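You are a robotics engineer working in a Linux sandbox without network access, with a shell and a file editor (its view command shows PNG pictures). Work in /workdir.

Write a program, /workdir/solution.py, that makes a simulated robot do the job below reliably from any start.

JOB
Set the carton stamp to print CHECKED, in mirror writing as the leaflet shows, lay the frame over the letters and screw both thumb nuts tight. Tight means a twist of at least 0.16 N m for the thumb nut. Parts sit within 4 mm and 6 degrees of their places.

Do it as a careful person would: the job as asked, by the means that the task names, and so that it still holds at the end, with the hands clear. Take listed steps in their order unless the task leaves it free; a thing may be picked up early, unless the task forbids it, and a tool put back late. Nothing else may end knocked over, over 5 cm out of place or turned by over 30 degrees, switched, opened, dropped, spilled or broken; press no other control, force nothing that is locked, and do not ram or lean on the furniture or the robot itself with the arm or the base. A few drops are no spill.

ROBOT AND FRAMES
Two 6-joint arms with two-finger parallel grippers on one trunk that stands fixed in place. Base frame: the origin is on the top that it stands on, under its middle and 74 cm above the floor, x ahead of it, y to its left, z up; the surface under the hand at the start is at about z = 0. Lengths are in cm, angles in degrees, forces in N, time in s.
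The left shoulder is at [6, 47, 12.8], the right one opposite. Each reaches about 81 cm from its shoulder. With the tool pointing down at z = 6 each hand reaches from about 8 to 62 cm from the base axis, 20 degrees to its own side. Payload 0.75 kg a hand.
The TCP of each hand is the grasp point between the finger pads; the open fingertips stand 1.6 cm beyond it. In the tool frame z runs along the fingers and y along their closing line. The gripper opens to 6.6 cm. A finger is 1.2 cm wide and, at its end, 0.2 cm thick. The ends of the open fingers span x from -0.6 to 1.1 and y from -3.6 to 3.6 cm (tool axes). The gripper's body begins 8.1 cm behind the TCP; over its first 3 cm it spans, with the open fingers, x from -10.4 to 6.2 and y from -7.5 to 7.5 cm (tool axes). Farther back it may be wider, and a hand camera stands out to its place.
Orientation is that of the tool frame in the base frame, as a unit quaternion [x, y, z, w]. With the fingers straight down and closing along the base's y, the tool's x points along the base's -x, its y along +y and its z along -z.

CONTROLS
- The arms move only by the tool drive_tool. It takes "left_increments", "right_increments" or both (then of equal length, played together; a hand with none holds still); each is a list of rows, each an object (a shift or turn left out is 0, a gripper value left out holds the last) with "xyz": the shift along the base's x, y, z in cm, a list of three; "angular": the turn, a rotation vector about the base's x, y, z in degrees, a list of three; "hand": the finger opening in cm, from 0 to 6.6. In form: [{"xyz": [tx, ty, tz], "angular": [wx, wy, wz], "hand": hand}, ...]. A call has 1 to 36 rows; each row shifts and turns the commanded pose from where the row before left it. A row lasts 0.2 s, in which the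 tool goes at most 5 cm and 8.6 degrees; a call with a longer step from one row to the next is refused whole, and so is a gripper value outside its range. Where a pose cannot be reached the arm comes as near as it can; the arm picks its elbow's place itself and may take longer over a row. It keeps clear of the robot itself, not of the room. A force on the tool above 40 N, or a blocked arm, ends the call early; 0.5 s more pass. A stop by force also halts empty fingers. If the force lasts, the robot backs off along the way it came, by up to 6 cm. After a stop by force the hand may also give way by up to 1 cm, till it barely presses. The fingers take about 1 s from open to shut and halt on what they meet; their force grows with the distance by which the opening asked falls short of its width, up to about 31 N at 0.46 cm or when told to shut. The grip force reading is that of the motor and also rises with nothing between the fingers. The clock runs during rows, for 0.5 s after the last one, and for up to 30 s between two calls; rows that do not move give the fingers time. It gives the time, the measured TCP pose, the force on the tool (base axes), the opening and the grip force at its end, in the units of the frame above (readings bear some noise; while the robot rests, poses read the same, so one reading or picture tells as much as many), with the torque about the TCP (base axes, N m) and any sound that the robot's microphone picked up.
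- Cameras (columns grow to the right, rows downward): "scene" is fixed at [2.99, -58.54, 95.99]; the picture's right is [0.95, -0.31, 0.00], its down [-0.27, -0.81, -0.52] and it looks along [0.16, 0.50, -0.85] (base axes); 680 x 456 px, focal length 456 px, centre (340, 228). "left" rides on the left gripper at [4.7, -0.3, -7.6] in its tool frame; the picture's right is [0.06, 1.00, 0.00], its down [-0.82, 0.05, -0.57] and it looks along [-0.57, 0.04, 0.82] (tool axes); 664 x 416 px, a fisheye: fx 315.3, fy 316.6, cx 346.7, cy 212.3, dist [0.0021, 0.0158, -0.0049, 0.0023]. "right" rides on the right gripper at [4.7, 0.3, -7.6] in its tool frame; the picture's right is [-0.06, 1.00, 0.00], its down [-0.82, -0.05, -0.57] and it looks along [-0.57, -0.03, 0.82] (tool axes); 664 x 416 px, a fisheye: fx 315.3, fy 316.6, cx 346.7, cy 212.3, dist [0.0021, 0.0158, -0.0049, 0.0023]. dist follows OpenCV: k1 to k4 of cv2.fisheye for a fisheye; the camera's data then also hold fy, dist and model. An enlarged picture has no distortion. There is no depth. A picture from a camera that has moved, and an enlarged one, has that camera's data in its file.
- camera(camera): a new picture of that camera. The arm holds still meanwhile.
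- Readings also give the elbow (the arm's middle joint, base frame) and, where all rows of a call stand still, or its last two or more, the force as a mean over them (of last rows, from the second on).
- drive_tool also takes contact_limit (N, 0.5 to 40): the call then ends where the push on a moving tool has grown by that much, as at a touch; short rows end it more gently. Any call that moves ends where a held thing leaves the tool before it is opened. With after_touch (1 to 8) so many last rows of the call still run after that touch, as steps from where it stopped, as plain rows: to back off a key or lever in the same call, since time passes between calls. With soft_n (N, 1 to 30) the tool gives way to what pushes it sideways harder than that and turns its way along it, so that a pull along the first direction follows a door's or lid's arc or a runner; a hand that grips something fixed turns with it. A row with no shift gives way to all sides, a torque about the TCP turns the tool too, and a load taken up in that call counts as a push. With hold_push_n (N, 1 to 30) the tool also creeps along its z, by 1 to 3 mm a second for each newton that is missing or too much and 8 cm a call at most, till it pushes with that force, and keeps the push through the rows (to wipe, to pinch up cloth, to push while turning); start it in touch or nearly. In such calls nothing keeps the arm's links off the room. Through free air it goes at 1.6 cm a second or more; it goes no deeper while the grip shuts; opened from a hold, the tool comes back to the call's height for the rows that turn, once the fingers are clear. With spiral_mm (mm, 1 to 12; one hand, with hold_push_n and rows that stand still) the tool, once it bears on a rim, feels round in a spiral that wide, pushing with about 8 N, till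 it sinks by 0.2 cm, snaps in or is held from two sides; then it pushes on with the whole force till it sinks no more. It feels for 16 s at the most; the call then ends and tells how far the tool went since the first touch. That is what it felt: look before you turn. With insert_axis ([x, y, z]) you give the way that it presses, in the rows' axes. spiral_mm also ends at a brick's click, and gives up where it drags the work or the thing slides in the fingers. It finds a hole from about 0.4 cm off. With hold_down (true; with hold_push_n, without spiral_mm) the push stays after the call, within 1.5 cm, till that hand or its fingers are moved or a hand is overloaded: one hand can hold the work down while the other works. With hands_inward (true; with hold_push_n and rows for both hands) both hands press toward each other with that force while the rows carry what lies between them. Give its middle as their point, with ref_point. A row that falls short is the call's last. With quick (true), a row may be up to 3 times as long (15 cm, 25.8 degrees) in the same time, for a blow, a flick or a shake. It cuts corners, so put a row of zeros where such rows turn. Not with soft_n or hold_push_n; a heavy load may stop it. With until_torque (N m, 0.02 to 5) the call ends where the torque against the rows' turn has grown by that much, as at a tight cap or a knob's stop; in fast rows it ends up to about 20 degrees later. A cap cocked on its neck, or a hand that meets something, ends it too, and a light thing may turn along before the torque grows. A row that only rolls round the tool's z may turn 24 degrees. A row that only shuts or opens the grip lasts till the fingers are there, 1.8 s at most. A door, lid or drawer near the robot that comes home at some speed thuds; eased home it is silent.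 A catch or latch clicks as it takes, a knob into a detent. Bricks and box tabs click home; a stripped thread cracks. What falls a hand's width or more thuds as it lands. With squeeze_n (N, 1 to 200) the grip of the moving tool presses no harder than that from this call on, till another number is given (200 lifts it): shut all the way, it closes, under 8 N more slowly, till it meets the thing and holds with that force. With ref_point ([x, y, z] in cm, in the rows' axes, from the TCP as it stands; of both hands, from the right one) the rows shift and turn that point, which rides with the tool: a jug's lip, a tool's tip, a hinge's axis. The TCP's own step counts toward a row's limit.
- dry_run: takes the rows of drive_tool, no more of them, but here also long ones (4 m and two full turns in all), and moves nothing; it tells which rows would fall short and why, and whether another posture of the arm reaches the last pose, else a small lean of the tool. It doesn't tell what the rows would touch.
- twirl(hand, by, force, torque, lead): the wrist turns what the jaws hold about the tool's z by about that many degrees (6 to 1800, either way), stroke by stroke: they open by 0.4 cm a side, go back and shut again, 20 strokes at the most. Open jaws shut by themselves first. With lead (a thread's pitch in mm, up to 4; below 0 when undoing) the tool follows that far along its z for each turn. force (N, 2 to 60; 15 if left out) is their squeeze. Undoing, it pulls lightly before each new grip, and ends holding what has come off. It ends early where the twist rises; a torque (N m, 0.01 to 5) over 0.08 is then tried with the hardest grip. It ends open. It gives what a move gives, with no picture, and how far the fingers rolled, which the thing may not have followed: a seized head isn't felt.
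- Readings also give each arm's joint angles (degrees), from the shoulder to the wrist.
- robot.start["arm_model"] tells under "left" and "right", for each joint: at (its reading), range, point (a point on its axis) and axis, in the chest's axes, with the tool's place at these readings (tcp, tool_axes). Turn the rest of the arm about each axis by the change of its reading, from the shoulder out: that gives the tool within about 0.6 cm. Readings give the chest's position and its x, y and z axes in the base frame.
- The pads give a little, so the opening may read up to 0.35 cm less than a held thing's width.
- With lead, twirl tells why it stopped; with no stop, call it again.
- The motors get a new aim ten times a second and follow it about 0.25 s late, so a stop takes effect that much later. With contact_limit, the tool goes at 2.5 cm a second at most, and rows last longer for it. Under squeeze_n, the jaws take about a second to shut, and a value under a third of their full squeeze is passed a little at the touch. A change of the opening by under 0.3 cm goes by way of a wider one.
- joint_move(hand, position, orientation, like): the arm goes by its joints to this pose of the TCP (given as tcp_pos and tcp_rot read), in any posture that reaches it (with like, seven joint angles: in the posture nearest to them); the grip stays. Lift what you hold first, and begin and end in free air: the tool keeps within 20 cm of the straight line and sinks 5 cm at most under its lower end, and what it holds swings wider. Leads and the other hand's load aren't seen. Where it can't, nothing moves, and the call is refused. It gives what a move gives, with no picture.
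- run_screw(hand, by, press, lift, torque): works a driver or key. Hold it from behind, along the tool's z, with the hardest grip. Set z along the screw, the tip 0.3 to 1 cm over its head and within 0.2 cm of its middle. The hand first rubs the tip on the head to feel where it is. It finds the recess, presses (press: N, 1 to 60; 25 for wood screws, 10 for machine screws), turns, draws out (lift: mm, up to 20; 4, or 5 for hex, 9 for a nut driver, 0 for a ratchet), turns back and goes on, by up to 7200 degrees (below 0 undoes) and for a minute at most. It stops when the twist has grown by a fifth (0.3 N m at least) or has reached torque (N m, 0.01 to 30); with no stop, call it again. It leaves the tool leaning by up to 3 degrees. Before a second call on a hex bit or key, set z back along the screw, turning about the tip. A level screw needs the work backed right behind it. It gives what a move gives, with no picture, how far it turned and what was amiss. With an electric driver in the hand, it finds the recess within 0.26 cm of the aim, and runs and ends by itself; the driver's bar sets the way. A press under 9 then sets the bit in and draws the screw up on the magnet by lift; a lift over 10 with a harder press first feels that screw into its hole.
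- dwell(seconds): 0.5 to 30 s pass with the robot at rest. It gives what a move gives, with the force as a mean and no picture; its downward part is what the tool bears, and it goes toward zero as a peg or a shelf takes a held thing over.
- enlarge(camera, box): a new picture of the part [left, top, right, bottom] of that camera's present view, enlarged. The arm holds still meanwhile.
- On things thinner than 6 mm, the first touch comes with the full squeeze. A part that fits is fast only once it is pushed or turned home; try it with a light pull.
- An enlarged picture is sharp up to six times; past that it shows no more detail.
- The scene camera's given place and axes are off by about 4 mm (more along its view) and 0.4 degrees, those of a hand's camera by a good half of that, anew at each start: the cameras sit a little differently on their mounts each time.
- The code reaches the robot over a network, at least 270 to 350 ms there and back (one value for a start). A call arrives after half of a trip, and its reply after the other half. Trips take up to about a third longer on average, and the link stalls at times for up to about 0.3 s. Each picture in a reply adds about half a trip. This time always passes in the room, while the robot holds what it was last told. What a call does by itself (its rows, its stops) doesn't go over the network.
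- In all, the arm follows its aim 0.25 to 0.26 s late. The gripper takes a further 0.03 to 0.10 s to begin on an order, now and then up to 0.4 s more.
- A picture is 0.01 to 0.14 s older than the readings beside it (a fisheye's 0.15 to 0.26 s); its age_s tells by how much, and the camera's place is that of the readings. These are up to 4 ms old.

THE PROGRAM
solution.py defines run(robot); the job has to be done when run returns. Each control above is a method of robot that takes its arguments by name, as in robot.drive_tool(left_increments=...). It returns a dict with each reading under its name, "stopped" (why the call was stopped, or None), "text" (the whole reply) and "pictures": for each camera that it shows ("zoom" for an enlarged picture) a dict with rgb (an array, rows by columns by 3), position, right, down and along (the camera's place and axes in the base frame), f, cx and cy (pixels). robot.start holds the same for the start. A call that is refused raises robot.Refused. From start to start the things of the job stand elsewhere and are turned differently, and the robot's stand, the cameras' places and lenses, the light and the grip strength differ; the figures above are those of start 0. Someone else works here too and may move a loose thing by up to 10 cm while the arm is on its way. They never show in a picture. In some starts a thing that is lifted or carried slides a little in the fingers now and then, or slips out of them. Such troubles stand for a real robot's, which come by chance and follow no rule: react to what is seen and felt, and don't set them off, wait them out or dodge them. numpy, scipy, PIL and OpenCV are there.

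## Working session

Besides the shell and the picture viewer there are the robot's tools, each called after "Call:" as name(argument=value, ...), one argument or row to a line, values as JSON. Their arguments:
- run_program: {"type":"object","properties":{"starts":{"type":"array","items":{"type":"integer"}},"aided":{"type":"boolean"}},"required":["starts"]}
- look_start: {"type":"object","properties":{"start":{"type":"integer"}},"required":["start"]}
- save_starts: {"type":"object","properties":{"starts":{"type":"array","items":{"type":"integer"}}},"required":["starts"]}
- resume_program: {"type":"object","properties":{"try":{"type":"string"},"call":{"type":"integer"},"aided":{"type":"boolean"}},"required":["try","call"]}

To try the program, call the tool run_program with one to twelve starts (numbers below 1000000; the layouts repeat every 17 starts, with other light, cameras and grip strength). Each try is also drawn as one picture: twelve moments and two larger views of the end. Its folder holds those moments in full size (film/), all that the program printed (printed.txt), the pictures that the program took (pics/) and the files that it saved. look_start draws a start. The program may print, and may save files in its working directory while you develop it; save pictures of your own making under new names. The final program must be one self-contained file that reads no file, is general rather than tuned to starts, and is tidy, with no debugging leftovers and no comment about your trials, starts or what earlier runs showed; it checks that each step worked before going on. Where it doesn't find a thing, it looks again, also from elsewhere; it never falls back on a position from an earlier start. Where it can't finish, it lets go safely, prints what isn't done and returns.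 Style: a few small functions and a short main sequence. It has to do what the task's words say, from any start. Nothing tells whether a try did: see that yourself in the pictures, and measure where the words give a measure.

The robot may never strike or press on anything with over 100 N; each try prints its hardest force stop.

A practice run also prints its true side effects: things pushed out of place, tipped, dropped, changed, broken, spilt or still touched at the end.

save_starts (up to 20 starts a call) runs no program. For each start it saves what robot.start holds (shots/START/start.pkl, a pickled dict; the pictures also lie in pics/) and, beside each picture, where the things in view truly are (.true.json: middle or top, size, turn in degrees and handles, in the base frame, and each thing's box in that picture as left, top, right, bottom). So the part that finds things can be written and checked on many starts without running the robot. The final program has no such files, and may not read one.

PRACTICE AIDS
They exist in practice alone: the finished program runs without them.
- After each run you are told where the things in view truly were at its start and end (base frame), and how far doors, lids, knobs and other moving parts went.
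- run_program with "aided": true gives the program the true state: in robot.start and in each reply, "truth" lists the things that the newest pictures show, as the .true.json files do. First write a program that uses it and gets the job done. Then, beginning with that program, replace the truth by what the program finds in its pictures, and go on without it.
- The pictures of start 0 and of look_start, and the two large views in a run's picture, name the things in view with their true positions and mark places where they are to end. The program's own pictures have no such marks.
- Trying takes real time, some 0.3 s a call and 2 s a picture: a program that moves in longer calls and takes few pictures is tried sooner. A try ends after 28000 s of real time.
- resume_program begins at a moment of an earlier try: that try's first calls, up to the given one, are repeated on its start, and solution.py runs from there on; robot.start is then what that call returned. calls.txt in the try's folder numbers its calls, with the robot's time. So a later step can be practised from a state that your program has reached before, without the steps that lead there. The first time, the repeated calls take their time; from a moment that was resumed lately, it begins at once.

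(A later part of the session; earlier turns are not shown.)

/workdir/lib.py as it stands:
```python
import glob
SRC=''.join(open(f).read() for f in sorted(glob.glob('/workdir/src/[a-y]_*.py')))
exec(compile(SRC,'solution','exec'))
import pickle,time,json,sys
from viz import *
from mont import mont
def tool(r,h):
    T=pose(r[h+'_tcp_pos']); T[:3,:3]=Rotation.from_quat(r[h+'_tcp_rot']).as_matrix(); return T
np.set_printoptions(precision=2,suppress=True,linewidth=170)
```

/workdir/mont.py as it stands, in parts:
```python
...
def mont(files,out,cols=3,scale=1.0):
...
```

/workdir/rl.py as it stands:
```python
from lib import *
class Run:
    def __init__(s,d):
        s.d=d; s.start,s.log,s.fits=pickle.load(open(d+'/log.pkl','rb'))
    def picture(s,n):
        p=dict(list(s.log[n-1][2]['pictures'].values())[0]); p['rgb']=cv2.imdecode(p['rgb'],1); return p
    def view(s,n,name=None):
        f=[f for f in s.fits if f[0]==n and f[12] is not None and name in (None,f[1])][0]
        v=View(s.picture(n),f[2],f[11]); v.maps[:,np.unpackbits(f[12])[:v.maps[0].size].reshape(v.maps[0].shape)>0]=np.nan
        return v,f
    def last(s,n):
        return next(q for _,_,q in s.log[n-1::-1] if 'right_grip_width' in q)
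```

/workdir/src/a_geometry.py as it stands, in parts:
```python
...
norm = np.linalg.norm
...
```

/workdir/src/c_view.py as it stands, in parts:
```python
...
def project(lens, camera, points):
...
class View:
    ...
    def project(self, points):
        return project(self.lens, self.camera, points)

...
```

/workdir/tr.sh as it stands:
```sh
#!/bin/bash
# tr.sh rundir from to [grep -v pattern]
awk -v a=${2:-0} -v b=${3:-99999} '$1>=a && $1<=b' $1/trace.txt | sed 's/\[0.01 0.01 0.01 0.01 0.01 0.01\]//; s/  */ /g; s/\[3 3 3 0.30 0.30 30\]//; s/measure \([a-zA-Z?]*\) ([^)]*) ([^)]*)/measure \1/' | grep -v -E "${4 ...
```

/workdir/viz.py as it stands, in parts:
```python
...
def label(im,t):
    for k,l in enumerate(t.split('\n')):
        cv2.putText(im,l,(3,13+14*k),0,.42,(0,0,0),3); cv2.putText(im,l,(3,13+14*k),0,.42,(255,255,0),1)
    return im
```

Call:
run_program(
  starts=[42,39,48,50,37,47,18,41],
  aided=true,
)

```text
start 42: the program ran to its end; ended at 1740 s after 931 calls; force stops 0; side effects: none; picture: runs/015_start42/film.png
truly, at the start (base frame, cm): letter d block middle [40.1, 6.8, 1.3], turned -37.0 degrees; letter e block middle [15.0, 33.9, 1.3], turned 166.0 degrees; letter k block middle [8.6, 11.8, 1.3], turned 100.0 degrees; letter c block middle [45.8, 26.6, 1.3], turned -123.0 degrees; letter e block middle [18.3, -3.7, 0.8], turned 16.0 degrees; letter h block middle [38.0, -1.2, 1.3], turned -111.0 degrees; letter c block middle [8.4, 26.2, 1.3], turned 53.0 degrees; type frame middle [26.8, -37.6, 1.6], turned -55.0 degrees; thumb nut middle [16.3, -11.8, 0.6], turned -173.0 degrees; thumb nut middle [32.8, -10.2, 0.6], turned -14.0 degrees; carton stamp middle [25.0, -10.0, 5.8], turned -90.0 degrees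; letter a block middle [31.3, 11.7, 1.7], turned -92.0 degrees; type tray middle [28.0, 19.5, 0.5], turned -90.0 degrees; stamp leaflet middle [57.9, -11.0, 13.3], turned -100.0 degrees; frame rest middle [26.8, -37.6, 0.7], turned -55.0 degrees
truly, at the end (base frame, cm): letter d block middle [25.0, -4.5, 9.8], turned -90.0 degrees; letter e block middle [25.0, -6.3, 9.8], turned -90.0 degrees; letter k block middle [25.0, -8.1, 9.8], turned -90.0 degrees; letter c block middle [24.5, -15.8, 9.8], turned 90.0 degrees; letter e block middle [25.0, -11.7, 9.8], turned -91.0 degrees; letter h block middle [7.8, -21.2, 1.3], turned -118.0 degrees; letter c block middle [25.0, -9.9, 9.8], turned -90.0 degrees; type frame middle [26.8, -37.6, 1.6], turned -55.0 degrees; thumb nut middle [16.3, -11.8, 0.6], turned -173.0 degrees; thumb nut middle [32.8, -10.2, 0.6], turned -14.0 degrees; frame rest middle [26.8, -37.6, 0.7], turned -55.0 degrees; type tray middle [28.0, 19.5, 0.5], turned -90.0 degrees; carton stamp middle [25.0, -10.0, 5.8], turned -90.0 degrees; letter a block middle [31.3, 11.7, 1.7], turned -92.0 degrees
D True; E True; K True; C True; E True; H False; calls 931 pics 240 sim 1740 real 2174 cpu 320 troubles 14

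start 39: the program ran to its end; ended at 1032 s after 447 calls; force stops 0; side effects: none; picture: runs/015_start39/film.png
truly, at the start (base frame, cm): letter d block middle [8.8, -6.5, 1.3], turned -143.0 degrees; letter e block middle [51.8, 24.4, 1.3], turned -136.0 degrees; letter k block middle [7.7, 6.3, 1.3], turned 17.0 degrees; letter c block middle [18.9, -10.7, 1.6], turned -100.0 degrees; letter e block middle [41.0, 5.0, 1.3], turned -165.0 degrees; letter h block middle [26.8, 17.5, 1.7], turned 137.0 degrees; letter c block middle [37.5, 35.2, 1.3], turned 95.0 degrees; type frame middle [32.8, -40.1, 1.6], turned -116.0 degrees; thumb nut middle [30.2, -25.6, 0.6], turned -92.0 degrees; thumb nut middle [12.7, -20.4, 0.6], turned -35.0 degrees; carton stamp middle [25.0, -10.0, 5.8], turned -90.0 degrees; letter a block middle [30.3, 10.1, 1.7], turned -91.0 degrees; type tray middle [26.8, 17.8, 0.5], turned -89.0 degrees; stamp leaflet middle [51.9, -22.6, 13.3], turned -91.0 degrees; frame rest middle [32.8, -40.1, 0.7], turned -116.0 degrees
truly, at the end (base frame, cm): letter d block middle [8.8, -6.5, 1.3], turned -143.0 degrees; letter e block middle [51.8, 24.4, 1.3], turned -136.0 degrees; letter k block middle [7.7, 6.3, 1.3], turned 17.0 degrees; letter c block middle [18.7, -10.1, 1.6], turned -101.0 degrees; letter e block middle [41.0, 5.0, 1.3], turned -165.0 degrees; letter h block middle [26.8, 17.5, 1.7], turned 137.0 degrees; letter c block middle [37.5, 35.2, 1.3], turned 95.0 degrees; type frame middle [17.4, -9.9, 2.0], turned -96.0 degrees; thumb nut middle [30.2, -25.6, 0.6], turned -92.0 degrees; thumb nut middle [12.7, -20.4, 0.6], turned -35.0 degrees; frame rest middle [32.8, -40.1, 0.7], turned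 -116.0 degrees; type tray middle [26.8, 17.8, 0.5], turned -89.0 degrees; carton stamp middle [25.0, -10.0, 5.8], turned -90.0 degrees; stamp leaflet middle [51.9, -22.6, 13.3], turned -91.0 degrees; letter a block middle [30.3, 10.1, 1.7], turned -91.0 degrees
frame False; calls 447 pics 177 sim 1031 real 1524 cpu 350 troubles 8

start 48: the program ran to its end; ended at 860 s after 460 calls; force stops 0; side effects: none; picture: runs/015_start48/film.png
truly, at the start (base frame, cm): letter d block middle [55.4, 23.0, 1.3], turned -150.0 degrees; letter e block middle [19.1, -0.4, 1.3], turned -82.0 degrees; letter k block middle [39.4, -7.0, 1.3], turned 33.0 degrees; letter c block middle [51.7, 10.2, 1.3], turned -49.0 degrees; letter e block middle [15.4, 35.1, 1.3], turned 147.0 degrees; letter h block middle [33.2, 24.4, 1.7], turned -79.0 degrees; letter c block middle [36.6, 6.8, 1.3], turned -118.0 degrees; type frame middle [35.2, -37.6, 1.6], turned -63.0 degrees; thumb nut middle [11.9, -19.2, 0.6], turned 113.0 degrees; thumb nut middle [19.6, -40.0, 0.6], turned -147.0 degrees; carton stamp middle [30.0, -10.0, 5.8], turned -90.0 degrees; letter a block middle [35.6, 16.4, 1.7], turned -94.0 degrees; type tray middle [32.6, 24.3, 0.5], turned -92.0 degrees; stamp leaflet middle [58.0, -22.9, 13.3], turned -85.0 degrees; frame rest middle [35.2, -37.6, 0.7], turned -63.0 degrees
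truly, at the end (base frame, cm): letter d block middle [30.0, -4.4, 9.8], turned -90.0 degrees; letter e block middle [30.0, -6.2, 9.8], turned -90.0 degrees; letter k block middle [14.2, -5.8, 0.9], turned -121.0 degrees; letter c block middle [51.7, 10.2, 1.3], turned -49.0 degrees; letter e block middle [15.4, 35.1, 1.3], turned 147.0 degrees; letter h block middle [33.2, 24.4, 1.7], turned -79.0 degrees; letter c block middle [36.6, 6.8, 1.3], turned -118.0 degrees; type frame middle [35.2, -37.6, 1.6], turned -63.0 degrees; thumb nut middle [11.9, -19.2, 0.6], turned 113.0 degrees; thumb nut middle [19.6, -40.0, 0.6], turned -147.0 degrees; frame rest middle [35.2, -37.6, 0.7], turned -63.0 degrees; type tray middle [32.6, 24.3, 0.5], turned -92.0 degrees; letter a block middle [35.6, 16.4, 1.7], turned -94.0 degrees; carton stamp middle [30.0, -9.9, 5.8], turned -90.0 degrees; stamp leaflet middle [58.0, -22.9, 13.3], turned -85.0 degrees
D True; E True; K False; calls 460 pics 112 sim 860 real 1205 cpu 182 troubles 10

start 50: the program ran to its end; ended at 867 s after 392 calls; force stops 0; side effects: none; picture: runs/015_start50/film.png
truly, at the start (base frame, cm): letter d block middle [31.8, -3.5, 1.3], turned 91.0 degrees; letter e block middle [22.2, 23.5, 1.7], turned -24.0 degrees; letter k block middle [35.7, 27.6, 1.3], turned 70.0 degrees; letter c block middle [27.0, 29.2, 1.7], turned 0.0 degrees; letter e block middle [31.4, 1.5, 1.3], turned -59.0 degrees; letter h block middle [33.7, 7.7, 1.3], turned 158.0 degrees; letter c block middle [6.8, 14.2, 1.3], turned 139.0 degrees; type frame middle [25.7, -40.3, 1.6], turned -121.0 degrees; thumb nut middle [32.9, -23.8, 0.6], turned 64.0 degrees; thumb nut middle [14.0, -26.5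, 0.6], turned 81.0 degrees; carton stamp middle [20.0, -10.0, 5.8], turned -90.0 degrees; letter a block middle [26.3, 11.7, 1.7], turned -92.0 degrees; stamp leaflet middle [51.6, -9.7, 13.3], turned -76.0 degrees; type tray middle [23.0, 19.5, 0.5], turned -90.0 degrees; frame rest middle [25.7, -40.3, 0.7], turned -121.0 degrees
truly, at the end (base frame, cm): letter d block middle [21.2, -13.1, 9.9], turned 0.0 degrees; letter e block middle [22.2, 23.5, 1.7], turned -24.0 degrees; letter k block middle [35.7, 27.6, 1.3], turned 70.0 degrees; letter c block middle [27.0, 29.2, 1.7], turned 0.0 degrees; letter e block middle [31.4, 1.5, 1.3], turned -59.0 degrees; letter h block middle [33.7, 7.7, 1.3], turned 158.0 degrees; letter c block middle [6.8, 14.2, 1.3], turned 139.0 degrees; type frame middle [25.7, -40.3, 1.6], turned -121.0 degrees; thumb nut middle [32.9, -23.8, 0.6], turned 64.0 degrees; thumb nut middle [14.0, -26.5, 0.6], turned 81.0 degrees; frame rest middle [25.7, -40.3, 0.7], turned -121.0 degrees; type tray middle [23.0, 19.5, 0.5], turned -90.0 degrees; carton stamp middle [20.0, -10.0, 5.8], turned -90.0 degrees; letter a block middle [26.3, 11.7, 1.7], turned -92.0 degrees
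D False; calls 391 pics 154 sim 867 real 1299 cpu 246 troubles 7

start 37: the program ran to its end; ended at 854 s after 441 calls; force stops 0; side effects: none; picture: runs/015_start37/film.png
truly, at the start (base frame, cm): letter d block middle [26.3, 26.1, 1.7], turned -53.0 degrees; letter e block middle [29.2, -7.0, 1.3], turned -131.0 degrees; letter k block middle [8.4, -1.4, 1.3], turned 6.0 degrees; letter c block middle [4.1, 7.9, 1.3], turned -162.0 degrees; letter e block middle [32.8, 11.0, 1.3], turned 65.0 degrees; letter h block middle [32.3, 2.3, 1.3], turned -162.0 degrees; letter c block middle [18.1, 39.4, 1.3], turned 39.0 degrees; type frame middle [24.0, -42.9, 1.6], turned -126.0 degrees; thumb nut middle [9.1, -32.5, 0.6], turned -34.0 degrees; thumb nut middle [-1.3, -31.6, 0.6], turned 91.0 degrees; letter a block middle [26.3, 11.7, 1.7], turned -92.0 degrees; type tray middle [23.0, 19.5, 0.5], turned -90.0 degrees; frame rest middle [24.0, -42.9, 0.7], turned -126.0 degrees; stamp leaflet middle [50.0, -1.9, 13.3], turned -102.0 degrees; carton stamp middle [20.0, -10.0, 5.8], turned -90.0 degrees
truly, at the end (base frame, cm): letter d block middle [26.3, 26.1, 1.7], turned -53.0 degrees; letter e block middle [29.2, -7.0, 1.3], turned -131.0 degrees; letter k block middle [8.4, -1.4, 1.3], turned 6.0 degrees; letter c block middle [4.1, 7.9, 1.3], turned -162.0 degrees; letter e block middle [32.8, 11.0, 1.3], turned 65.0 degrees; letter h block middle [32.3, 2.3, 1.3], turned -162.0 degrees; letter c block middle [18.1, 39.4, 1.3], turned 39.0 degrees; type frame middle [19.9, -10.1, 9.3], turned -90.0 degrees; thumb nut middle [19.9, -0.2, 10.1], turned 75.0 degrees; thumb nut middle [20.0, -20.0, 10.7], turned -29.0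 degrees; frame rest middle [24.0, -43.0, 0.7], turned -125.0 degrees; type tray middle [23.0, 19.5, 0.5], turned -90.0 degrees; carton stamp middle [20.0, -10.0, 5.8], turned -90.0 degrees; letter a block middle [26.3, 11.7, 1.7], turned -92.0 degrees
frame True; nut True; nut True; calls 441 pics 108 sim 854 real 1250 cpu 211 troubles 7

start 47: the program ran to its end; ended at 1922 s after 798 calls; force stops 0; side effects: type nut0 on the floor; picture: runs/015_start47/film.png
truly, at the start (base frame, cm): letter d block middle [35.5, 18.2, 1.3], turned -54.0 degrees; letter e block middle [26.7, 35.4, 1.3], turned 68.0 degrees; letter k block middle [5.0, 20.1, 1.3], turned 131.0 degrees; letter c block middle [0.8, 28.5, 1.3], turned -48.0 degrees; letter e block middle [30.2, 3.0, 1.3], turned -13.0 degrees; letter h block middle [7.2, 5.9, 1.3], turned -69.0 degrees; letter c block middle [0.8, 13.1, 1.3], turned -106.0 degrees; type frame middle [30.8, -30.5, 1.6], turned -83.0 degrees; thumb nut middle [20.3, -37.9, 0.6], turned 49.0 degrees; thumb nut middle [28.9, -6.5, 0.6], turned -75.0 degrees; carton stamp middle [20.0, -10.0, 5.8], turned -90.0 degrees; letter a block middle [26.3, 11.7, 1.7], turned -92.0 degrees; stamp leaflet middle [53.6, -8.1, 13.3], turned -82.0 degrees; type tray middle [23.0, 19.5, 0.5], turned -90.0 degrees; frame rest middle [30.8, -30.5, 0.7], turned -83.0 degrees
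truly, at the end (base frame, cm): letter d block middle [35.5, 18.2, 1.3], turned -54.0 degrees; letter e block middle [26.7, 35.4, 1.3], turned 68.0 degrees; letter k block middle [5.0, 20.1, 1.3], turned 131.0 degrees; letter c block middle [0.8, 28.5, 1.3], turned -48.0 degrees; letter e block middle [30.2, 3.0, 1.3], turned -13.0 degrees; letter h block middle [7.2, 5.9, 1.3], turned -69.0 degrees; letter c block middle [0.8, 13.1, 1.3], turned -106.0 degrees; type frame middle [20.0, -10.0, 9.3], turned -90.0 degrees; thumb nut middle [20.0, -20.0, 10.7], turned 70.0 degrees; frame rest middle [30.8, -30.5, 0.7], turned -83.0 degrees; type tray middle [23.0, 19.5, 0.5], turned -90.0 degrees; carton stamp middle [20.0, -10.0, 5.8], turned -90.0 degrees; letter a block middle [26.3, 11.7, 1.7], turned -92.0 degrees
frame True; nut False; nut False; calls 798 pics 284 sim 1922 real 2899 cpu 571 troubles 0

start 18: the program ran to its end; ended at 190 s after 104 calls; force stops 0; side effects: none; picture: runs/015_start18/film.png
truly, at the start (base frame, cm): letter d block middle [13.5, -7.6, 1.3], turned -77.0 degrees; letter e block middle [51.5, 11.7, 1.3], turned -37.0 degrees; letter k block middle [42.4, 6.6, 1.3], turned -109.0 degrees; letter c block middle [6.2, -7.3, 1.3], turned -138.0 degrees; letter e block middle [36.3, -1.7, 1.3], turned 17.0 degrees; letter h block middle [35.7, -19.7, 1.3], turned 55.0 degrees; letter c block middle [25.8, 34.2, 1.3], turned 74.0 degrees; type frame middle [27.3, -49.3, 1.6], turned -66.0 degrees; thumb nut middle [13.3, -25.9, 0.6], turned 8.0 degrees; thumb nut middle [38.6, -25.3, 0.6], turned 28.0 degrees; carton stamp middle [25.0, -15.0, 5.8], turned -90.0 degrees; letter a block middle [31.3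, 6.7, 1.7], turned -92.0 degrees; type tray middle [28.0, 14.5, 0.5], turned -90.0 degrees; stamp leaflet middle [57.9, -13.8, 13.3], turned -91.0 degrees; frame rest middle [27.3, -49.3, 0.7], turned -66.0 degrees
truly, at the end (base frame, cm): letter d block middle [24.9, -9.4, 9.8], turned -90.0 degrees; letter e block middle [51.5, 11.7, 1.3], turned -37.0 degrees; letter k block middle [43.1, 13.6, 1.3], turned -111.0 degrees; letter c block middle [6.2, -7.3, 1.3], turned -138.0 degrees; letter e block middle [24.9, -11.2, 9.8], turned -90.0 degrees; letter h block middle [35.7, -19.7, 1.3], turned 55.0 degrees; letter c block middle [25.8, 34.2, 1.3], turned 74.0 degrees; type frame middle [27.3, -49.3, 1.6], turned -66.0 degrees; thumb nut middle [13.3, -25.9, 0.6], turned 8.0 degrees; thumb nut middle [38.6, -25.3, 0.6], turned 28.0 degrees; letter a block middle [31.3, 6.7, 1.7], turned -92.0 degrees; type tray middle [28.0, 14.5, 0.5], turned -90.0 degrees; frame rest middle [27.3, -49.3, 0.7], turned -66.0 degrees; carton stamp middle [25.0, -14.9, 5.8], turned -90.0 degrees; stamp leaflet middle [57.9, -13.8, 13.3], turned -91.0 degrees
D True; E True; Traceback (most recent call last):
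  File "solution.py", line 1352, in run
    try: _run(TAP)
         ~~~~^^^^^
  File "solution.py", line 1265, in experiment
    ok=job.persist(step,shape,place); print(shape.name,ok,end='; ')
  File "solution.py", line 1203, in persist
    self.recover(place)
    ~~~~~~~~~~~~^^^^^^^
  File "solution.py", line 1315, in g
    try: r=f(*a,**k)
           ~^^^^^^^^
  File "solution.py", line 1073, in recover
    self.look_around(at * [1, 1, 0])
    ~~~~~~~~~~~~~~~~^^^^^^^^^^^^^^^^
  File "solution.py", line 1255, in look2
    if nm==state['name']: T[nm+str(t.get('centre'))]='%s%s y%s t%s'%(nm,t.get('centre'),t.get('yaw'),t.get('tilt'))
                            ~~^~~~~~~~~~~~~~~~~~~~~
TypeError: unsupported operand type(s) for +: 'NoneType' and 'str'

calls 104 pics 34 sim 190 real 360 cpu 60 troubles 1

start 41: the program ran to its end; ended at 628 s after 284 calls; force stops 0; side effects: none; picture: runs/015_start41/film.png
truly, at the start (base frame, cm): letter d block middle [8.6, -2.3, 1.3], turned -134.0 degrees; letter e block middle [34.4, -11.9, 1.3], turned 66.0 degrees; letter k block middle [29.1, 32.7, 1.3], turned -107.0 degrees; letter c block middle [7.8, 7.0, 1.3], turned -32.0 degrees; letter e block middle [14.5, 6.6, 1.3], turned -65.0 degrees; letter h block middle [33.4, -2.6, 1.3], turned 147.0 degrees; letter c block middle [42.5, 5.8, 1.3], turned 136.0 degrees; type frame middle [27.6, -42.9, 1.6], turned -88.0 degrees; thumb nut middle [15.0, -11.2, 0.6], turned -118.0 degrees; thumb nut middle [18.2, -41.1, 0.6], turned -63.0 degrees; carton stamp middle [25.0, -15.0, 5.8], turned -90.0 degrees; type tray middle [28.0, 14.5, 0.5], turned -90.0 degrees; letter a block middle [31.3, 6.7, 1.7], turned -92.0 degrees; stamp leaflet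 middle [56.3, -21.1, 13.3], turned -92.0 degrees; frame rest middle [27.6, -42.9, 0.7], turned -88.0 degrees
truly, at the end (base frame, cm): letter d block middle [8.6, -2.3, 1.3], turned -134.0 degrees; letter e block middle [34.4, -11.9, 1.3], turned 66.0 degrees; letter k block middle [29.1, 32.7, 1.3], turned -107.0 degrees; letter c block middle [7.8, 7.0, 1.3], turned -32.0 degrees; letter e block middle [14.5, 6.6, 1.3], turned -65.0 degrees; letter h block middle [33.4, -2.6, 1.3], turned 147.0 degrees; letter c block middle [42.5, 5.8, 1.3], turned 136.0 degrees; type frame middle [25.0, -15.0, 9.3], turned 90.0 degrees; thumb nut middle [22.6, -22.7, 10.1], turned -75.0 degrees; thumb nut middle [25.0, -25.0, 10.7], turned -152.0 degrees; frame rest middle [27.7, -43.7, 0.7], turned -86.0 degrees; carton stamp middle [25.0, -15.0, 5.8], turned -90.0 degrees; type tray middle [28.0, 14.5, 0.5], turned -90.0 degrees; stamp leaflet middle [56.3, -21.1, 13.3], turned -92.0 degrees; letter a block middle [31.3, 6.7, 1.7], turned -92.0 degrees
frame True; nut True; nut False; calls 277 pics 84 sim 628 real 1010 cpu 213 troubles 3
```

```bash
cd /workdir && sort -k5 -n mem.txt | awk '{print $4}' | sort -n | tail -1; for s in 42 39 48 50 37 47 41; do echo == $s; grep -E "INJECT|DROPPED|! (set_letter|lay_frame|recover)|STOPPED|! find" runs/015_start$s/trace.txt | sed 's/  */ /g' | uniq -f2 | cut -c1-170 | head -40; done
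```

```text
2684
== 42
 51 96.5 INJECT D (27.10 -3.34 18.78 y96.5 t169.7)
 51 96.5 ! set_letter injected slip
 58 106.6 DROPPED D[31.7, 0.3, 1.3] y-67.0 t0 | FOUND D(32.11 0.52 1.07 y-65.7 t0.8)
 102 191.3 INJECT D (18.51 -5.15 19.32 y-39.4 t177.8)
 102 191.3 ! set_letter injected slip
 109 203.2 DROPPED D[9.4, 5.7, 1.3] y-123.0 t0 | FOUND D(9.56 5.94 1.07 y-123.1 t0.7)
 282 479.7 INJECT C (25.32 -9.73 18.06 y-90.0 t176.7)
 282 479.7 ! set_letter injected slip
 289 490.8 DROPPED C[25.5, -14.9, 9.7] y103.0 t92 C[8.4, 26.2, 1.3] y53.0 t0 | FOUND
 304 521.6 INJECT C (9.54 25.03 18.60 y-150.6 t178.7)
 304 521.6 ! set_letter injected slip
 311 535.1 DROPPED C[25.5, -14.9, 9.7] y103.0 t92 C[9.0, 25.6, 1.3] y91.0 t0 | FOUND C(9.91 25.35 1.18 y92.5 t2.8)
 382 670.1 INJECT ? (7.11 -20.75 3.26 y-29.1 t147.8)
 382 670.1 ! set_letter injected slip
 390 684.6 DROPPED | FOUND ?(6.30 -20.53 0.72 y59.2 t89.7)
 408 718.2 INJECT ? (8.23 -21.00 3.27 y-120.1 t178.7)
 408 718.2 ! set_letter injected slip
 416 731.1 DROPPED | FOUND C(22.78 -15.57 10.22 y-37.8 t0.5) ?(7.20 -19.71 0.68 y63.5 t87.1)
 502 891.6 INJECT H (25.00 -13.75 17.08 y-90.3 t178.5)
 502 891.6 ! set_letter injected slip
 509 902.8 DROPPED H[23.4, -13.4, 11.2] y-88.0 t27 | FOUND
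 630 1160.6 ! find no H is to be seen within reach
 630 1160.6 ! set_letter no H is to be seen within reach
 637 1197.2 DROPPED H[23.4, -13.4, 11.2] y-88.0 t27 | FOUND
 760 1459.0 INJECT H (25.20 -13.51 12.77 y-90.4 t171.6)
 763 1461.2 ! set_letter the H has turned too far in the fingers
 792 1509.5 ! set_letter something is in the hand's way
 845 1589.4 ! set_letter the H has slipped out of the fingers
 852 1600.9 DROPPED H[16.8, -17.5, 1.3] y-103.0 t0 | FOUND H(17.25 -17.13 1.14 y77.2 t0.4)
 892 1677.0 ! set_letter something is in the hand's way
== 39
 43 88.0 INJECT frame (25.65 -9.16 14.75 y-90.7 t179.3)
 43 88.0 ! lay_frame injected slip
 50 99.2 DROPPED frame[25.3, -10.0, 10.1] y-92.0 t4 | FOUND frame(25.86 -9.64 10.27 y88.5 t2.8)
 67 123.5 INJECT frame (25.45 -9.52 12.72 y-90.5 t176.2)
 67 123.5 ! lay_frame injected slip
 75 136.1 DROPPED frame[17.4, -9.9, 2.0] y-96.0 t45 | FOUND frame(17.15 -11.81 2.57 y82.0 t72.4)
 130 253.2 ! find no frame is to be seen within reach
 130 253.2 ! lay_frame no frame is to be seen within reach
 137 295.6 DROPPED frame[17.4, -9.9, 2.0] y-96.0 t45 | FOUND
 193 413.6 ! find no frame is to be seen within reach
 193 413.6 ! lay_frame no frame is to be seen within reach
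 200 449.3 DROPPED frame[17.4, -9.9, 2.0] y-96.0 t45 | FOUND
 256 559.2 ! find no frame is to be seen within reach
 256 559.2 ! lay_frame no frame is to be seen within reach
 263 594.4 DROPPED frame[17.4, -9.9, 2.0] y-96.0 t45 | FOUND
 319 707.0 ! find no frame is to be seen within reach
 319 707.0 ! lay_frame no frame is to be seen within reach
 326 740.9 DROPPED frame[17.4, -9.9, 2.0] y-96.0 t45 | FOUND
 382 853.2 ! find no frame is to be seen within reach
 382 853.2 ! lay_frame no frame is to be seen within reach
 389 888.2 DROPPED frame[17.4, -9.9, 2.0] y-96.0 t45 | FOUND
 445 1004.3 ! find no frame is to be seen within reach
 445 1004.3 ! lay_frame no frame is to be seen within reach
== 48
 71 139.6 INJECT D (26.80 -5.49 18.87 y119.5 t177.4)
 71 139.6 ! set_letter injected slip
 78 150.6 DROPPED D[8.5, 0.1, 1.0] y139.0 t90 | FOUND
 132 261.9 INJECT ? (10.11 -9.73 3.35 y30.5 t148.5)
 132 261.9 ! set_letter injected slip
 140 277.4 DROPPED | FOUND ?(7.84 -9.32 0.64 y96.7 t92.6)
 344 616.5 INJECT K (24.29 -7.79 19.10 y-60.9 t178.6)
 344 616.5 ! set_letter injected slip
 351 628.1 DROPPED K[12.5, -6.7, 0.9] y17.0 t90 | FOUND ?(11.99 -6.62 0.73 y133.5 t90.9) ?(27.43 -6.35 10.22 y179.9 t175.3)
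 379 677.5 ! set_letter the ? is not where it was seen
 387 692.2 DROPPED K[14.2, -5.8, 0.9] y-121.0 t90 | FOUND ?(13.91 -5.84 0.69 y102.5 t91.2)
 392 707.9 ! set_letter the ? is not where it was seen
 400 721.8 DROPPED K[14.2, -5.8, 0.9] y-121.0 t90 | FOUND ?(13.95 -5.89 0.80 y77.9 t91.0)
 405 736.9 ! set_letter the ? is not where it was seen
 413 750.8 DROPPED K[14.2, -5.8, 0.9] y-121.0 t90 | FOUND ?(13.86 -5.83 0.70 y112.8 t91.1)
 418 764.3 ! set_letter the ? is not where it was seen
 426 778.3 DROPPED K[14.2, -5.8, 0.9] y-121.0 t90 | FOUND ?(13.88 -5.87 0.66 y106.0 t91.1)
 431 792.8 ! set_letter the ? is not where it was seen
 439 806.5 DROPPED K[14.2, -5.8, 0.9] y-121.0 t90 | FOUND ?(13.87 -5.82 0.68 y101.8 t91.3)
 444 822.9 ! set_letter the ? is not where it was seen
 452 836.9 DROPPED K[14.2, -5.8, 0.9] y-121.0 t90 | FOUND ?(13.88 -5.85 0.70 y104.9 t91.3)
 457 851.7 ! set_letter the ? is not where it was seen
== 50
 43 92.7 INJECT D (20.99 -4.90 17.68 y-97.2 t176.3)
 43 92.7 ! set_letter injected slip
 50 103.5 DROPPED D[21.2, -13.1, 9.9] y0.0 t82 | FOUND
 105 204.1 ! find no D is to be seen within reach
 105 204.1 ! set_letter no D is to be seen within reach
 112 236.1 DROPPED D[21.2, -13.1, 9.9] y0.0 t82 | FOUND
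 145 321.0 ! set_letter the ? is not where it was seen
 152 337.7 DROPPED D[21.2, -13.1, 9.9] y0.0 t82 | FOUND
 245 540.2 ! find no D is to be seen within reach
 245 540.2 ! set_letter no D is to be seen within reach
 252 564.8 DROPPED D[21.2, -13.1, 9.9] y0.0 t82 | FOUND
 308 672.1 ! find no D is to be seen within reach
 308 672.1 ! set_letter no D is to be seen within reach
 315 700.2 DROPPED D[21.2, -13.1, 9.9] y0.0 t82 | FOUND A(15.57 1.88 1.35 y19.9 t0.7)
 325 722.9 ! set_letter the A is not where it was seen
 333 737.6 DROPPED D[21.2, -13.1, 9.9] y0.0 t82 | FOUND
 389 843.3 ! find no D is to be seen within reach
 389 843.3 ! set_letter no D is to be seen within reach
== 37
 43 88.8 INJECT frame (24.18 -42.52 18.69 y-124.3 t179.2)
 43 88.8 ! lay_frame injected slip
 50 100.3 DROPPED frame[22.7, -43.9, 1.6] y-123.0 t0 | FOUND frame(23.17 -44.03 1.45 y57.6 t1.3) nut(-1.02 -31.76 0.34 y0.4 t0.2)
 64 120.6 ! lay_frame the fingers have missed the frame
 72 134.0 DROPPED frame[22.7, -43.9, 1.6] y-123.0 t0 | FOUND
 85 151.2 ! lay_frame the fingers have missed the frame
 93 164.8 DROPPED frame[22.7, -43.9, 1.6] y-123.0 t0 | FOUND
 106 182.0 ! lay_frame the fingers have missed the frame
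 114 195.5 DROPPED frame[22.9, -44.2, 1.6] y-124.0 t0 | FOUND
 139 231.5 INJECT frame (20.29 -9.26 12.09 y-88.3 t153.6)
 139 231.5 ! lay_frame injected slip
 147 244.1 DROPPED frame[20.0, -9.9, 9.3] y-90.0 t0 | FOUND frame(20.20 -10.05 9.53 y90.6 t1.8)
 174 283.1 INJECT frame (20.37 -10.14 12.99 y-89.3 t178.5)
 174 283.1 ! lay_frame injected slip
 181 294.2 DROPPED frame[19.9, -10.1, 9.3] y-90.0 t0 | FOUND frame(20.18 -10.18 9.94 y90.6 t3.2)
 208 329.6 ! lay_frame the stamp is not seen where it should be
 261 436.1 INJECT nut (11.63 -24.68 18.39 y-119.6 t178.9)
 268 446.5 DROPPED nut[9.1, -32.5, 0.6] y-34.0 t0 nut[4.7, -27.9, 0.6] y51.0 t0 | FOUND nut(5.21 -28.15 0.80 y0.4 t2.0)
 285 494.7 INJECT nut (5.04 -28.11 18.59 y-123.6 t179.6)
 292 504.4 DROPPED nut[9.1, -32.5, 0.6] y-34.0 t0 nut[4.3, -28.0, 0.6] y44.0 t0 | FOUND nut(4.95 -28.15 0.61 y0.3 t1.0)
 330 593.8 INJECT nut (9.55 -32.57 5.76 y-77.3 t164.2)
 338 606.3 DROPPED nut[9.0, -32.6, 0.6] y-34.0 t0 nut[20.0, -20.0, 10.7] y-29.0 t0 | FOUND
 383 724.0 INJECT nut (18.56 -2.99 17.91 y-16.5 t166.6)
 390 737.3 DROPPED nut[-0.1, -7.6, 0.6] y151.0 t180 nut[20.0, -20.0, 10.7] y-29.0 t0 | FOUND nut(0.07 -8.13 0.46 y0.3 t1.0)
 403 773.4 INJECT nut (0.14 -8.57 18.73 y77.6 t166.0)
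 410 788.3 DROPPED nut[-0.2, -7.6, 0.6] y152.0 t180 nut[20.0, -20.0, 10.7] y-29.0 t0 | FOUND nut(0.40 -7.99 0.14 y-0.5 t2.5)
== 47
 65 133.6 INJECT nut (20.24 -38.19 5.48 y-138.6 t179.3)
 73 146.4 DROPPED nut[20.3, -37.9, 0.6] y49.0 t0 nut[28.9, -6.5, 0.6] y-75.0 t0 | FOUND nut(20.61 -37.71 1.02 y-1.5 t1.0)
 89 191.2 STOPPED drive_tool stopped in row 13 (right hand): the held thing left the tool; the commanded pose is now the measured one
 96 202.3 DROPPED nut[20.2, -26.1, 0.6] y12.0 t0 nut[28.9, -6.5, 0.6] y-75.0 t0 | FOUND nut(20.40 -26.06 0.54 y0.3 t2.1)
 116 261.6 INJECT nut (20.26 -20.27 13.18 y-89.8 t166.0)
 123 273.1 DROPPED nut[20.2, -26.1, 0.6] y12.0 t0 nut[20.0, -19.9, 10.7] y-161.0 t0 | FOUND nut(20.15 -19.59 10.13 y-1.5 t1.3)
 141 346.1 INJECT nut (7.26 -17.27 18.66 y-34.6 t160.0)
 148 358.6 DROPPED nut[8.9, -17.2, 0.6] y-163.0 t0 nut[20.0, -19.9, 10.7] y-161.0 t0 | FOUND nut(8.86 -17.02 0.22 y-0.3 t2.4)
 254 600.4 STOPPED drive_tool stopped in row 2 (right hand): the held thing left the tool; the commanded pose is now the measured one
 261 610.3 DROPPED nut[6.7, -16.2, 0.6] y-167.0 t0 nut[20.0, -19.9, 10.7] y168.0 t0 | FOUND nut(7.10 -16.10 0.27 y1.0 t2.7)
 472 1124.6 DROPPED nut[21.0, -19.9, 11.9] y88.0 t0 nut[20.0, -20.0, 10.7] y70.0 t0 | FOUND nut(21.07 -19.27 10.19 y-0.1 t0.4)
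 482 1164.5 STOPPED drive_tool stopped in row 1 (right hand): the held thing left the tool; the commanded pose is now the measured one
 482 1164.5 ! recover the nut has slipped out of the fingers
 489 1178.5 DROPPED nut[-305.9, 57.7, -72.8] y70.0 t90 nut[20.0, -20.0, 10.7] y70.0 t0 | FOUND nut(20.03 -19.76 10.06 y-0.7 t1.3)
 544 1302.3 ! find no nut is to be seen within reach
 551 1329.3 DROPPED nut[-305.9, 57.7, -72.8] y70.0 t90 nut[20.0, -20.0, 10.7] y70.0 t0 | FOUND A(15.40 1.91 1.38 y18.9 t0.7)
 607 1458.3 ! find no nut is to be seen within reach
 614 1484.6 DROPPED nut[-305.9, 57.7, -72.8] y70.0 t90 nut[20.0, -20.0, 10.7] y70.0 t0 | FOUND
 670 1606.3 ! find no nut is to be seen within reach
 677 1632.0 DROPPED nut[-305.9, 57.7, -72.8] y70.0 t90 nut[20.0, -20.0, 10.7] y70.0 t0 | FOUND
 733 1758.3 ! find no nut is to be seen within reach
 740 1784.5 DROPPED nut[-305.9, 57.7, -72.8] y70.0 t90 nut[20.0, -20.0, 10.7] y70.0 t0 | FOUND
 796 1903.7 ! find no nut is to be seen within reach
== 41
 43 85.5 INJECT frame (25.49 -24.55 18.25 y-89.7 t179.0)
 43 85.5 ! lay_frame injected slip
 50 97.0 DROPPED frame[26.5, -37.4, 4.5] y-88.0 t20 | FOUND frame(26.10 -36.73 4.49 y91.6 t21.3)
 65 120.6 INJECT frame (26.00 -37.40 18.54 y-89.7 t160.5)
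 65 120.6 ! lay_frame injected slip
 72 132.8 DROPPED frame[25.5, -39.1, 1.6] y-84.0 t0 | FOUND frame(25.21 -38.38 1.27 y95.3 t1.0)
 88 161.9 INJECT frame (24.98 -39.21 18.55 y95.3 t178.4)
 88 161.9 ! lay_frame injected slip
 95 172.4 DROPPED frame[25.9, -39.0, 1.6] y-87.0 t0 | FOUND frame(25.65 -38.33 1.27 y92.7 t1.1)
 134 260.3 INJECT nut (16.99 -14.25 18.80 y-21.0 t168.6)
 141 272.9 DROPPED nut[15.2, -12.3, 0.6] y-130.0 t0 nut[18.2, -41.1, 0.6] y-63.0 t0 | FOUND nut(15.04 -11.59 0.16 y-0.4 t2.3)
 155 324.1 INJECT nut (20.66 -19.37 18.86 y-56.4 t167.5)
 162 336.1 DROPPED nut[15.1, -17.7, 0.6] y-7.0 t180 nut[18.2, -41.1, 0.6] y-63.0 t0 | FOUND nut(14.89 -16.98 0.18 y0.6 t2.1)
 178 388.2 INJECT nut (24.37 -23.93 18.78 y-90.8 t163.7)
 185 399.1 DROPPED nut[23.2, -23.9, 10.1] y-77.0 t180 nut[18.2, -41.1, 0.6] y-63.0 t0 | FOUND nut(23.14 -23.29 9.58 y-0.5 t2.1)
 215 483.7 STOPPED drive_tool stopped in row 12 (right hand): it sank and bears again, or is held from two sides; the commanded pose is now the measured one
 275 600.4 ! find no nut is to be seen within reach
```

```bash
cd /workdir && ./tr.sh runs/015_start37 410 445 "recognise|measure stamp|read_letter" 170; ./tr.sh runs/015_start41 186 230 "recognise|measure stamp|read_letter" 170
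```

```text
 410 788.3 DROPPED nut[-0.2, -7.6, 0.6] y152.0 t180 nut[20.0, -20.0, 10.7] y-29.0 t0 | FOUND nut(0.40 -7.99 0.14 y-0.5 t2.5)
 410 788.3 < recover = None 
 410 788.3 > find nut (-9.95 0.00 1.00 y0.0 t0.0)
 410 788.3 < find = nut(0.40 -7.99 0.14 y-0.5 t2.5) 
 410 788.3 > approach nut(0.40 -7.99 0.14 y-0.5 t2.5) (-9.95 0.00 1.00 y0.0 t0.0)
 413 806.0 move right (-0.86 -10.25 8.02 y59.4 t162.6) 0.80 = None n1 miss [-0.07 0.11 -0.65 -0.81 -0.01 -0.18] F [0.7, 0.3, 1.5]
 414 806.0 measure nut (0.22 -7.94 0.39 y-0.5 t0.0)  = (0.26 -7.95 0.42 y8.3 t0.0) #414 sh0.94 e [-0.39 0.17 0.06 0.73 1.6 -0.5 ]
 414 806.0 inspect right nut(0.40 -7.99 0.14 y-0.5 t2.5) = None #414
 414 806.0 < approach = Pick(1.75 right hand(-0.22 -0.38 1.23 y60.0 t165.0) True) 
 416 814.0 move right (-0.17 -9.03 4.36 y68.3 t165.0) 0.15 = None n2 miss [-0.03 0.13 0.18 0.31 -0.1 -0.11] F [-0.4, -1.3, 0.1]
 417 814.0 measure nut (0.15 -7.99 0.31 y8.3 t0.0)  = (0.15 -7.98 0.32 y8.2 t0.0) #417 sh0.95 e [-0.36 0.21 0.06 0.77 1.6 -0.66]
 417 814.0 inspect right nut(0.26 -7.95 0.42 y8.3 t0.0) = None #417
 423 822.0 move right (-0.01 -8.38 1.55 y68.2 t165.0) 0.10 = None n6 miss [-0.17 -0.13 -0.08 -0.06 0.23 -0.15] F [4.3, 3.6, 7.2]
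 424 823.5 close right = None w 2.37
 426 824.9 measure_held right = None #426 sh0.91 grip [ -0.06 0. 1.34 -8.16 -14.96 59.32]
 429 833.0 move right (19.81 -0.29 15.20 y-9.8 t163.7) 0.50 = None n1 miss [ 0.08 -0.2 -0.33 -0.3 0.34 0.21] F [0.1, 0.8, 0.6]
 430 833.0 measure_held right = None #430 sh0.93 grip [ -0.06 0. 1.35 -8.31 -15.06 59.41]
 430 833.0 observe right = (-10.28 -0.14 4.97 y20.0 t0.4) [-10.28 -0.14 4.97 0.25 0.3 19.99]
 431 835.4 move right (19.82 -0.31 13.51 y-9.7 t163.6) 0.30 = None n1 miss [-0.08 -0.02 -0.02 0.07 -0.03 -0.05] F [-0.4, 1.7, 0.6]
 432 836.5 move right (19.82 -0.31 12.81 y-9.7 t163.6) 0.09 = None n1 miss [-0.06 0.05 -0.04 -0.14 -0.02 -0.05] F [-0.7, 0.5, 0.8]
 433 836.5 measure_held right = None #433 sh0.93 grip [ -0.06 0. 1.34 -8.28 -15.35 59.51]
 433 836.5 observe right = (-9.86 -0.04 2.37 y20.0 t0.3) [-9.86 -0.04 2.37 -0.23 0.25 20.05]
 434 840.5 press right 4 12 = None tool (19.91 -0.27 11.18 y-9.6 t163.7) F [0.1, 2.0, 4.0] | 
 435 840.5 measure_held right = None #435 sh0.93 grip [ -0.05 0.01 1.3 -8.89 -15.8 59.44]
 435 840.5 observe right = (-9.96 -0.03 0.80 y20.2 t1.1) [-9.96 -0.03 0.8 -0.74 0.88 20.23]
 438 844.5 check right nut(-9.96 -0.03 0.80 y20.2 t1.1) (-9.95 0.00 1.00 y0.0 t0.0) [0.30 0.30 0.90 8 8 180] = None #438 sh0.91 miss [ 0.03 0.05 0.09 -0.9 0.29 0.18]
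 188 424.3 move right (19.23 -38.81 8.47 y-140.4 t164.7) 0.80 = None n1 miss [ 0.16 0.23 -0.26 -0.04 0.44 0.45] F [0.7, 0.2, 1.4]
 189 424.3 measure nut (18.07 -40.62 0.37 y0.0 t0.0)  = (18.05 -40.61 0.37 y4.4 t0.0) #189 sh0.95 e [-0.13 0.06 -0.06 -0.93 2.2 1.34]
 189 424.3 inspect right nut(17.62 -40.43 0.49 y-0.0 t1.5) = None #189
 189 424.3 < approach = Pick(4.11 right hand(0.33 0.28 1.23 y-140.0 t165.0) True) 
 191 431.7 move right (18.87 -39.80 4.31 y-135.6 t165.0) 0.15 = None n2 miss [-0.01 0.06 0.08 -0.09 -0.34 0.15] F [-0.4, 0.5, 0.3]
 192 431.7 measure nut (18.06 -40.61 0.29 y4.4 t0.0)  = (18.04 -40.61 0.31 y-6.4 t0.0) #192 sh0.95 e [-0.12 0.08 -0.05 -1.13 2.2 1.29]
 192 431.7 inspect right nut(18.05 -40.61 0.37 y4.4 t0.0) = None #192
 194 435.2 move right (18.40 -40.37 1.54 y-146.4 t165.0) 0.10 = None n2 miss [ 0.05 0.01 0.13 0.2 -0.02 0.13] F [0.7, 0.5, -0.3]
 195 436.4 close right = None w 2.39
 197 437.9 measure_held right = None #197 sh0.88 grip [ 0.06 0. 1.18 -5.53 -14.62 39.52]
 201 446.8 move right (24.78 -24.65 15.02 y129.2 t164.7) 0.50 = None n2 miss [-0.01 -0.08 0.08 0. -0.21 -0.02] F [0.7, 0.9, 1.1]
 202 446.8 measure_held right = None #202 sh0.92 grip [ 0.05 0.02 1.21 -5.72 -14.86 39.53]
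 202 446.8 observe right = (9.54 -0.30 4.74 y0.5 t0.2) [ 9.54 -0.3 4.74 -0.23 -0.01 0.49]
 203 449.2 move right (24.81 -24.84 13.35 y129.4 t164.4) 0.30 = None n1 miss [-0.04 0.05 -0.09 0.07 0.1 -0.18] F [1.1, 1.1, 0.1]
 204 450.2 move right (24.81 -24.84 12.65 y129.4 t164.4) 0.09 = None n1 miss [-0.03 0.05 0. -0.24 0.13 0.17] F [0.1, -0.3, 0.6]
 205 450.2 measure_held right = None #205 sh0.90 grip [ 0.07 0.02 1.18 -5.58 -15.02 39.52]
 205 450.2 observe right = (9.97 -0.04 2.45 y-0.0 t0.1) [ 9.97 -0.04 2.45 0.08 0.1 -0.01]
 206 454.2 press right 4 12 = None tool (24.74 -24.88 12.28 y129.2 t164.0) F [-0.3, -2.0, 7.6] | 
 207 454.2 measure_held right = None #207 sh0.92 grip [ 0.08 0.02 1.15 -5.09 -14.73 39.61]
 207 454.2 observe right = (9.99 -0.08 2.10 y-0.1 t0.8) [ 9.99 -0.08 2.1 -0.72 0.38 -0.14]
 208 465.0 press right 4 12 = None tool (24.18 -24.17 12.31 y128.3 t164.4) F [-3.3, -3.8, 4.8] | the right tool went since the first touch: [-0.58, 0.7, -0.02]
 209 465.0 measure_held right = None #209 sh0.91 grip [ 0.1 0.02 1.08 -5.2 -14.66 39.58]
 209 465.0 observe right = (9.30 -0.66 2.16 y-0.9 t0.7) [ 9.3 -0.66 2.16 -0.66 -0. -0.94]
 211 467.7 move right (24.79 -24.85 12.51 y129.5 t164.7) 0.09 = None n2 miss [-0.06 -0.05 0.17 0.26 -0.28 -0.04] F [0.3, -0.2, -0.7]
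 212 467.7 measure_held right = None #212 sh0.92 grip [ 0.08 0.02 1.1 -5.35 -14.98 39.57]
 212 467.7 observe right = (9.94 0.02 2.18 y0.1 t0.5) [ 9.94 0.02 2.18 -0.17 -0.46 0.11]
 213 471.6 press right 4 12 = None tool (25.10 -24.73 12.26 y129.7 t164.6) F [0.0, 0.3, -0.4] | 
 214 471.6 measure_held right = None #214 sh0.92 grip [ 0.07 0.02 1.11 -5.19 -15.16 39.59]
 214 471.6 observe right = (9.88 0.30 2.11 y0.2 t0.4) [ 9.88 0.3 2.11 0.38 -0.07 0.18]
 215 483.7 STOPPED drive_tool stopped in row 12 (right hand): it sank and bears again, or is held from two sides; the commanded pose is now the measured one
 215 483.7 press right 4 12 = stopped in row 12 (right hand): it sank and bears again, or is held from two sides; the commanded pose is now the measured one tool (24.93 -
 216 483.7 measure_held right = None #216 sh0.94 grip [ 0.06 0.03 1.17 -5.34 -15.96 39.57]
 216 483.7 observe right = (9.97 0.11 1.51 y0.5 t0.7) [ 9.97 0.11 1.51 -0.15 -0.73 0.52]
 219 486.9 check right nut(9.97 0.11 1.51 y0.5 t0.7) (9.95 0.00 1.00 y0.0 t0.0) [0.30 0.30 0.90 8 8 180] = None #219 sh0.94 miss [ 0.04 0.09 0.56 -0.02 -0.65 -0.07]
 219 486.9 > find nut (-9.95 0.00 1.00 y0.0 t0.0)
```

```bash
cd /workdir && python3 - <<'F'
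from rl import *
ims=[]
for d,ns in (('runs/015_start37',(414,417,426,435,438)),('runs/015_start41',(189,192,197,216,219))):
    r=Run(d)
    for n in ns:
        p=r.picture(n); f=[f for f in r.fits if f[0]==n and f[1]=='nut'][-1]; u=project(p,f[2],f[3][:3,3]); s=int(4.2*p['f']/norm(f[2][:3,3]-f[3][:3,3]))
        im=cv2.resize(cv2.getRectSubPix(p['rgb'],(s,s),(float(u[0]),float(u[1]))),(320,320),interpolation=cv2.INTER_CUBIC)
        ims.append(label(np.clip(im*1.5,0,255).astype(np.uint8),d[-2:]+' '+str(n)))
mont(ims,'/workdir/v/a.png',5)
F
```

```text
(no output)
```

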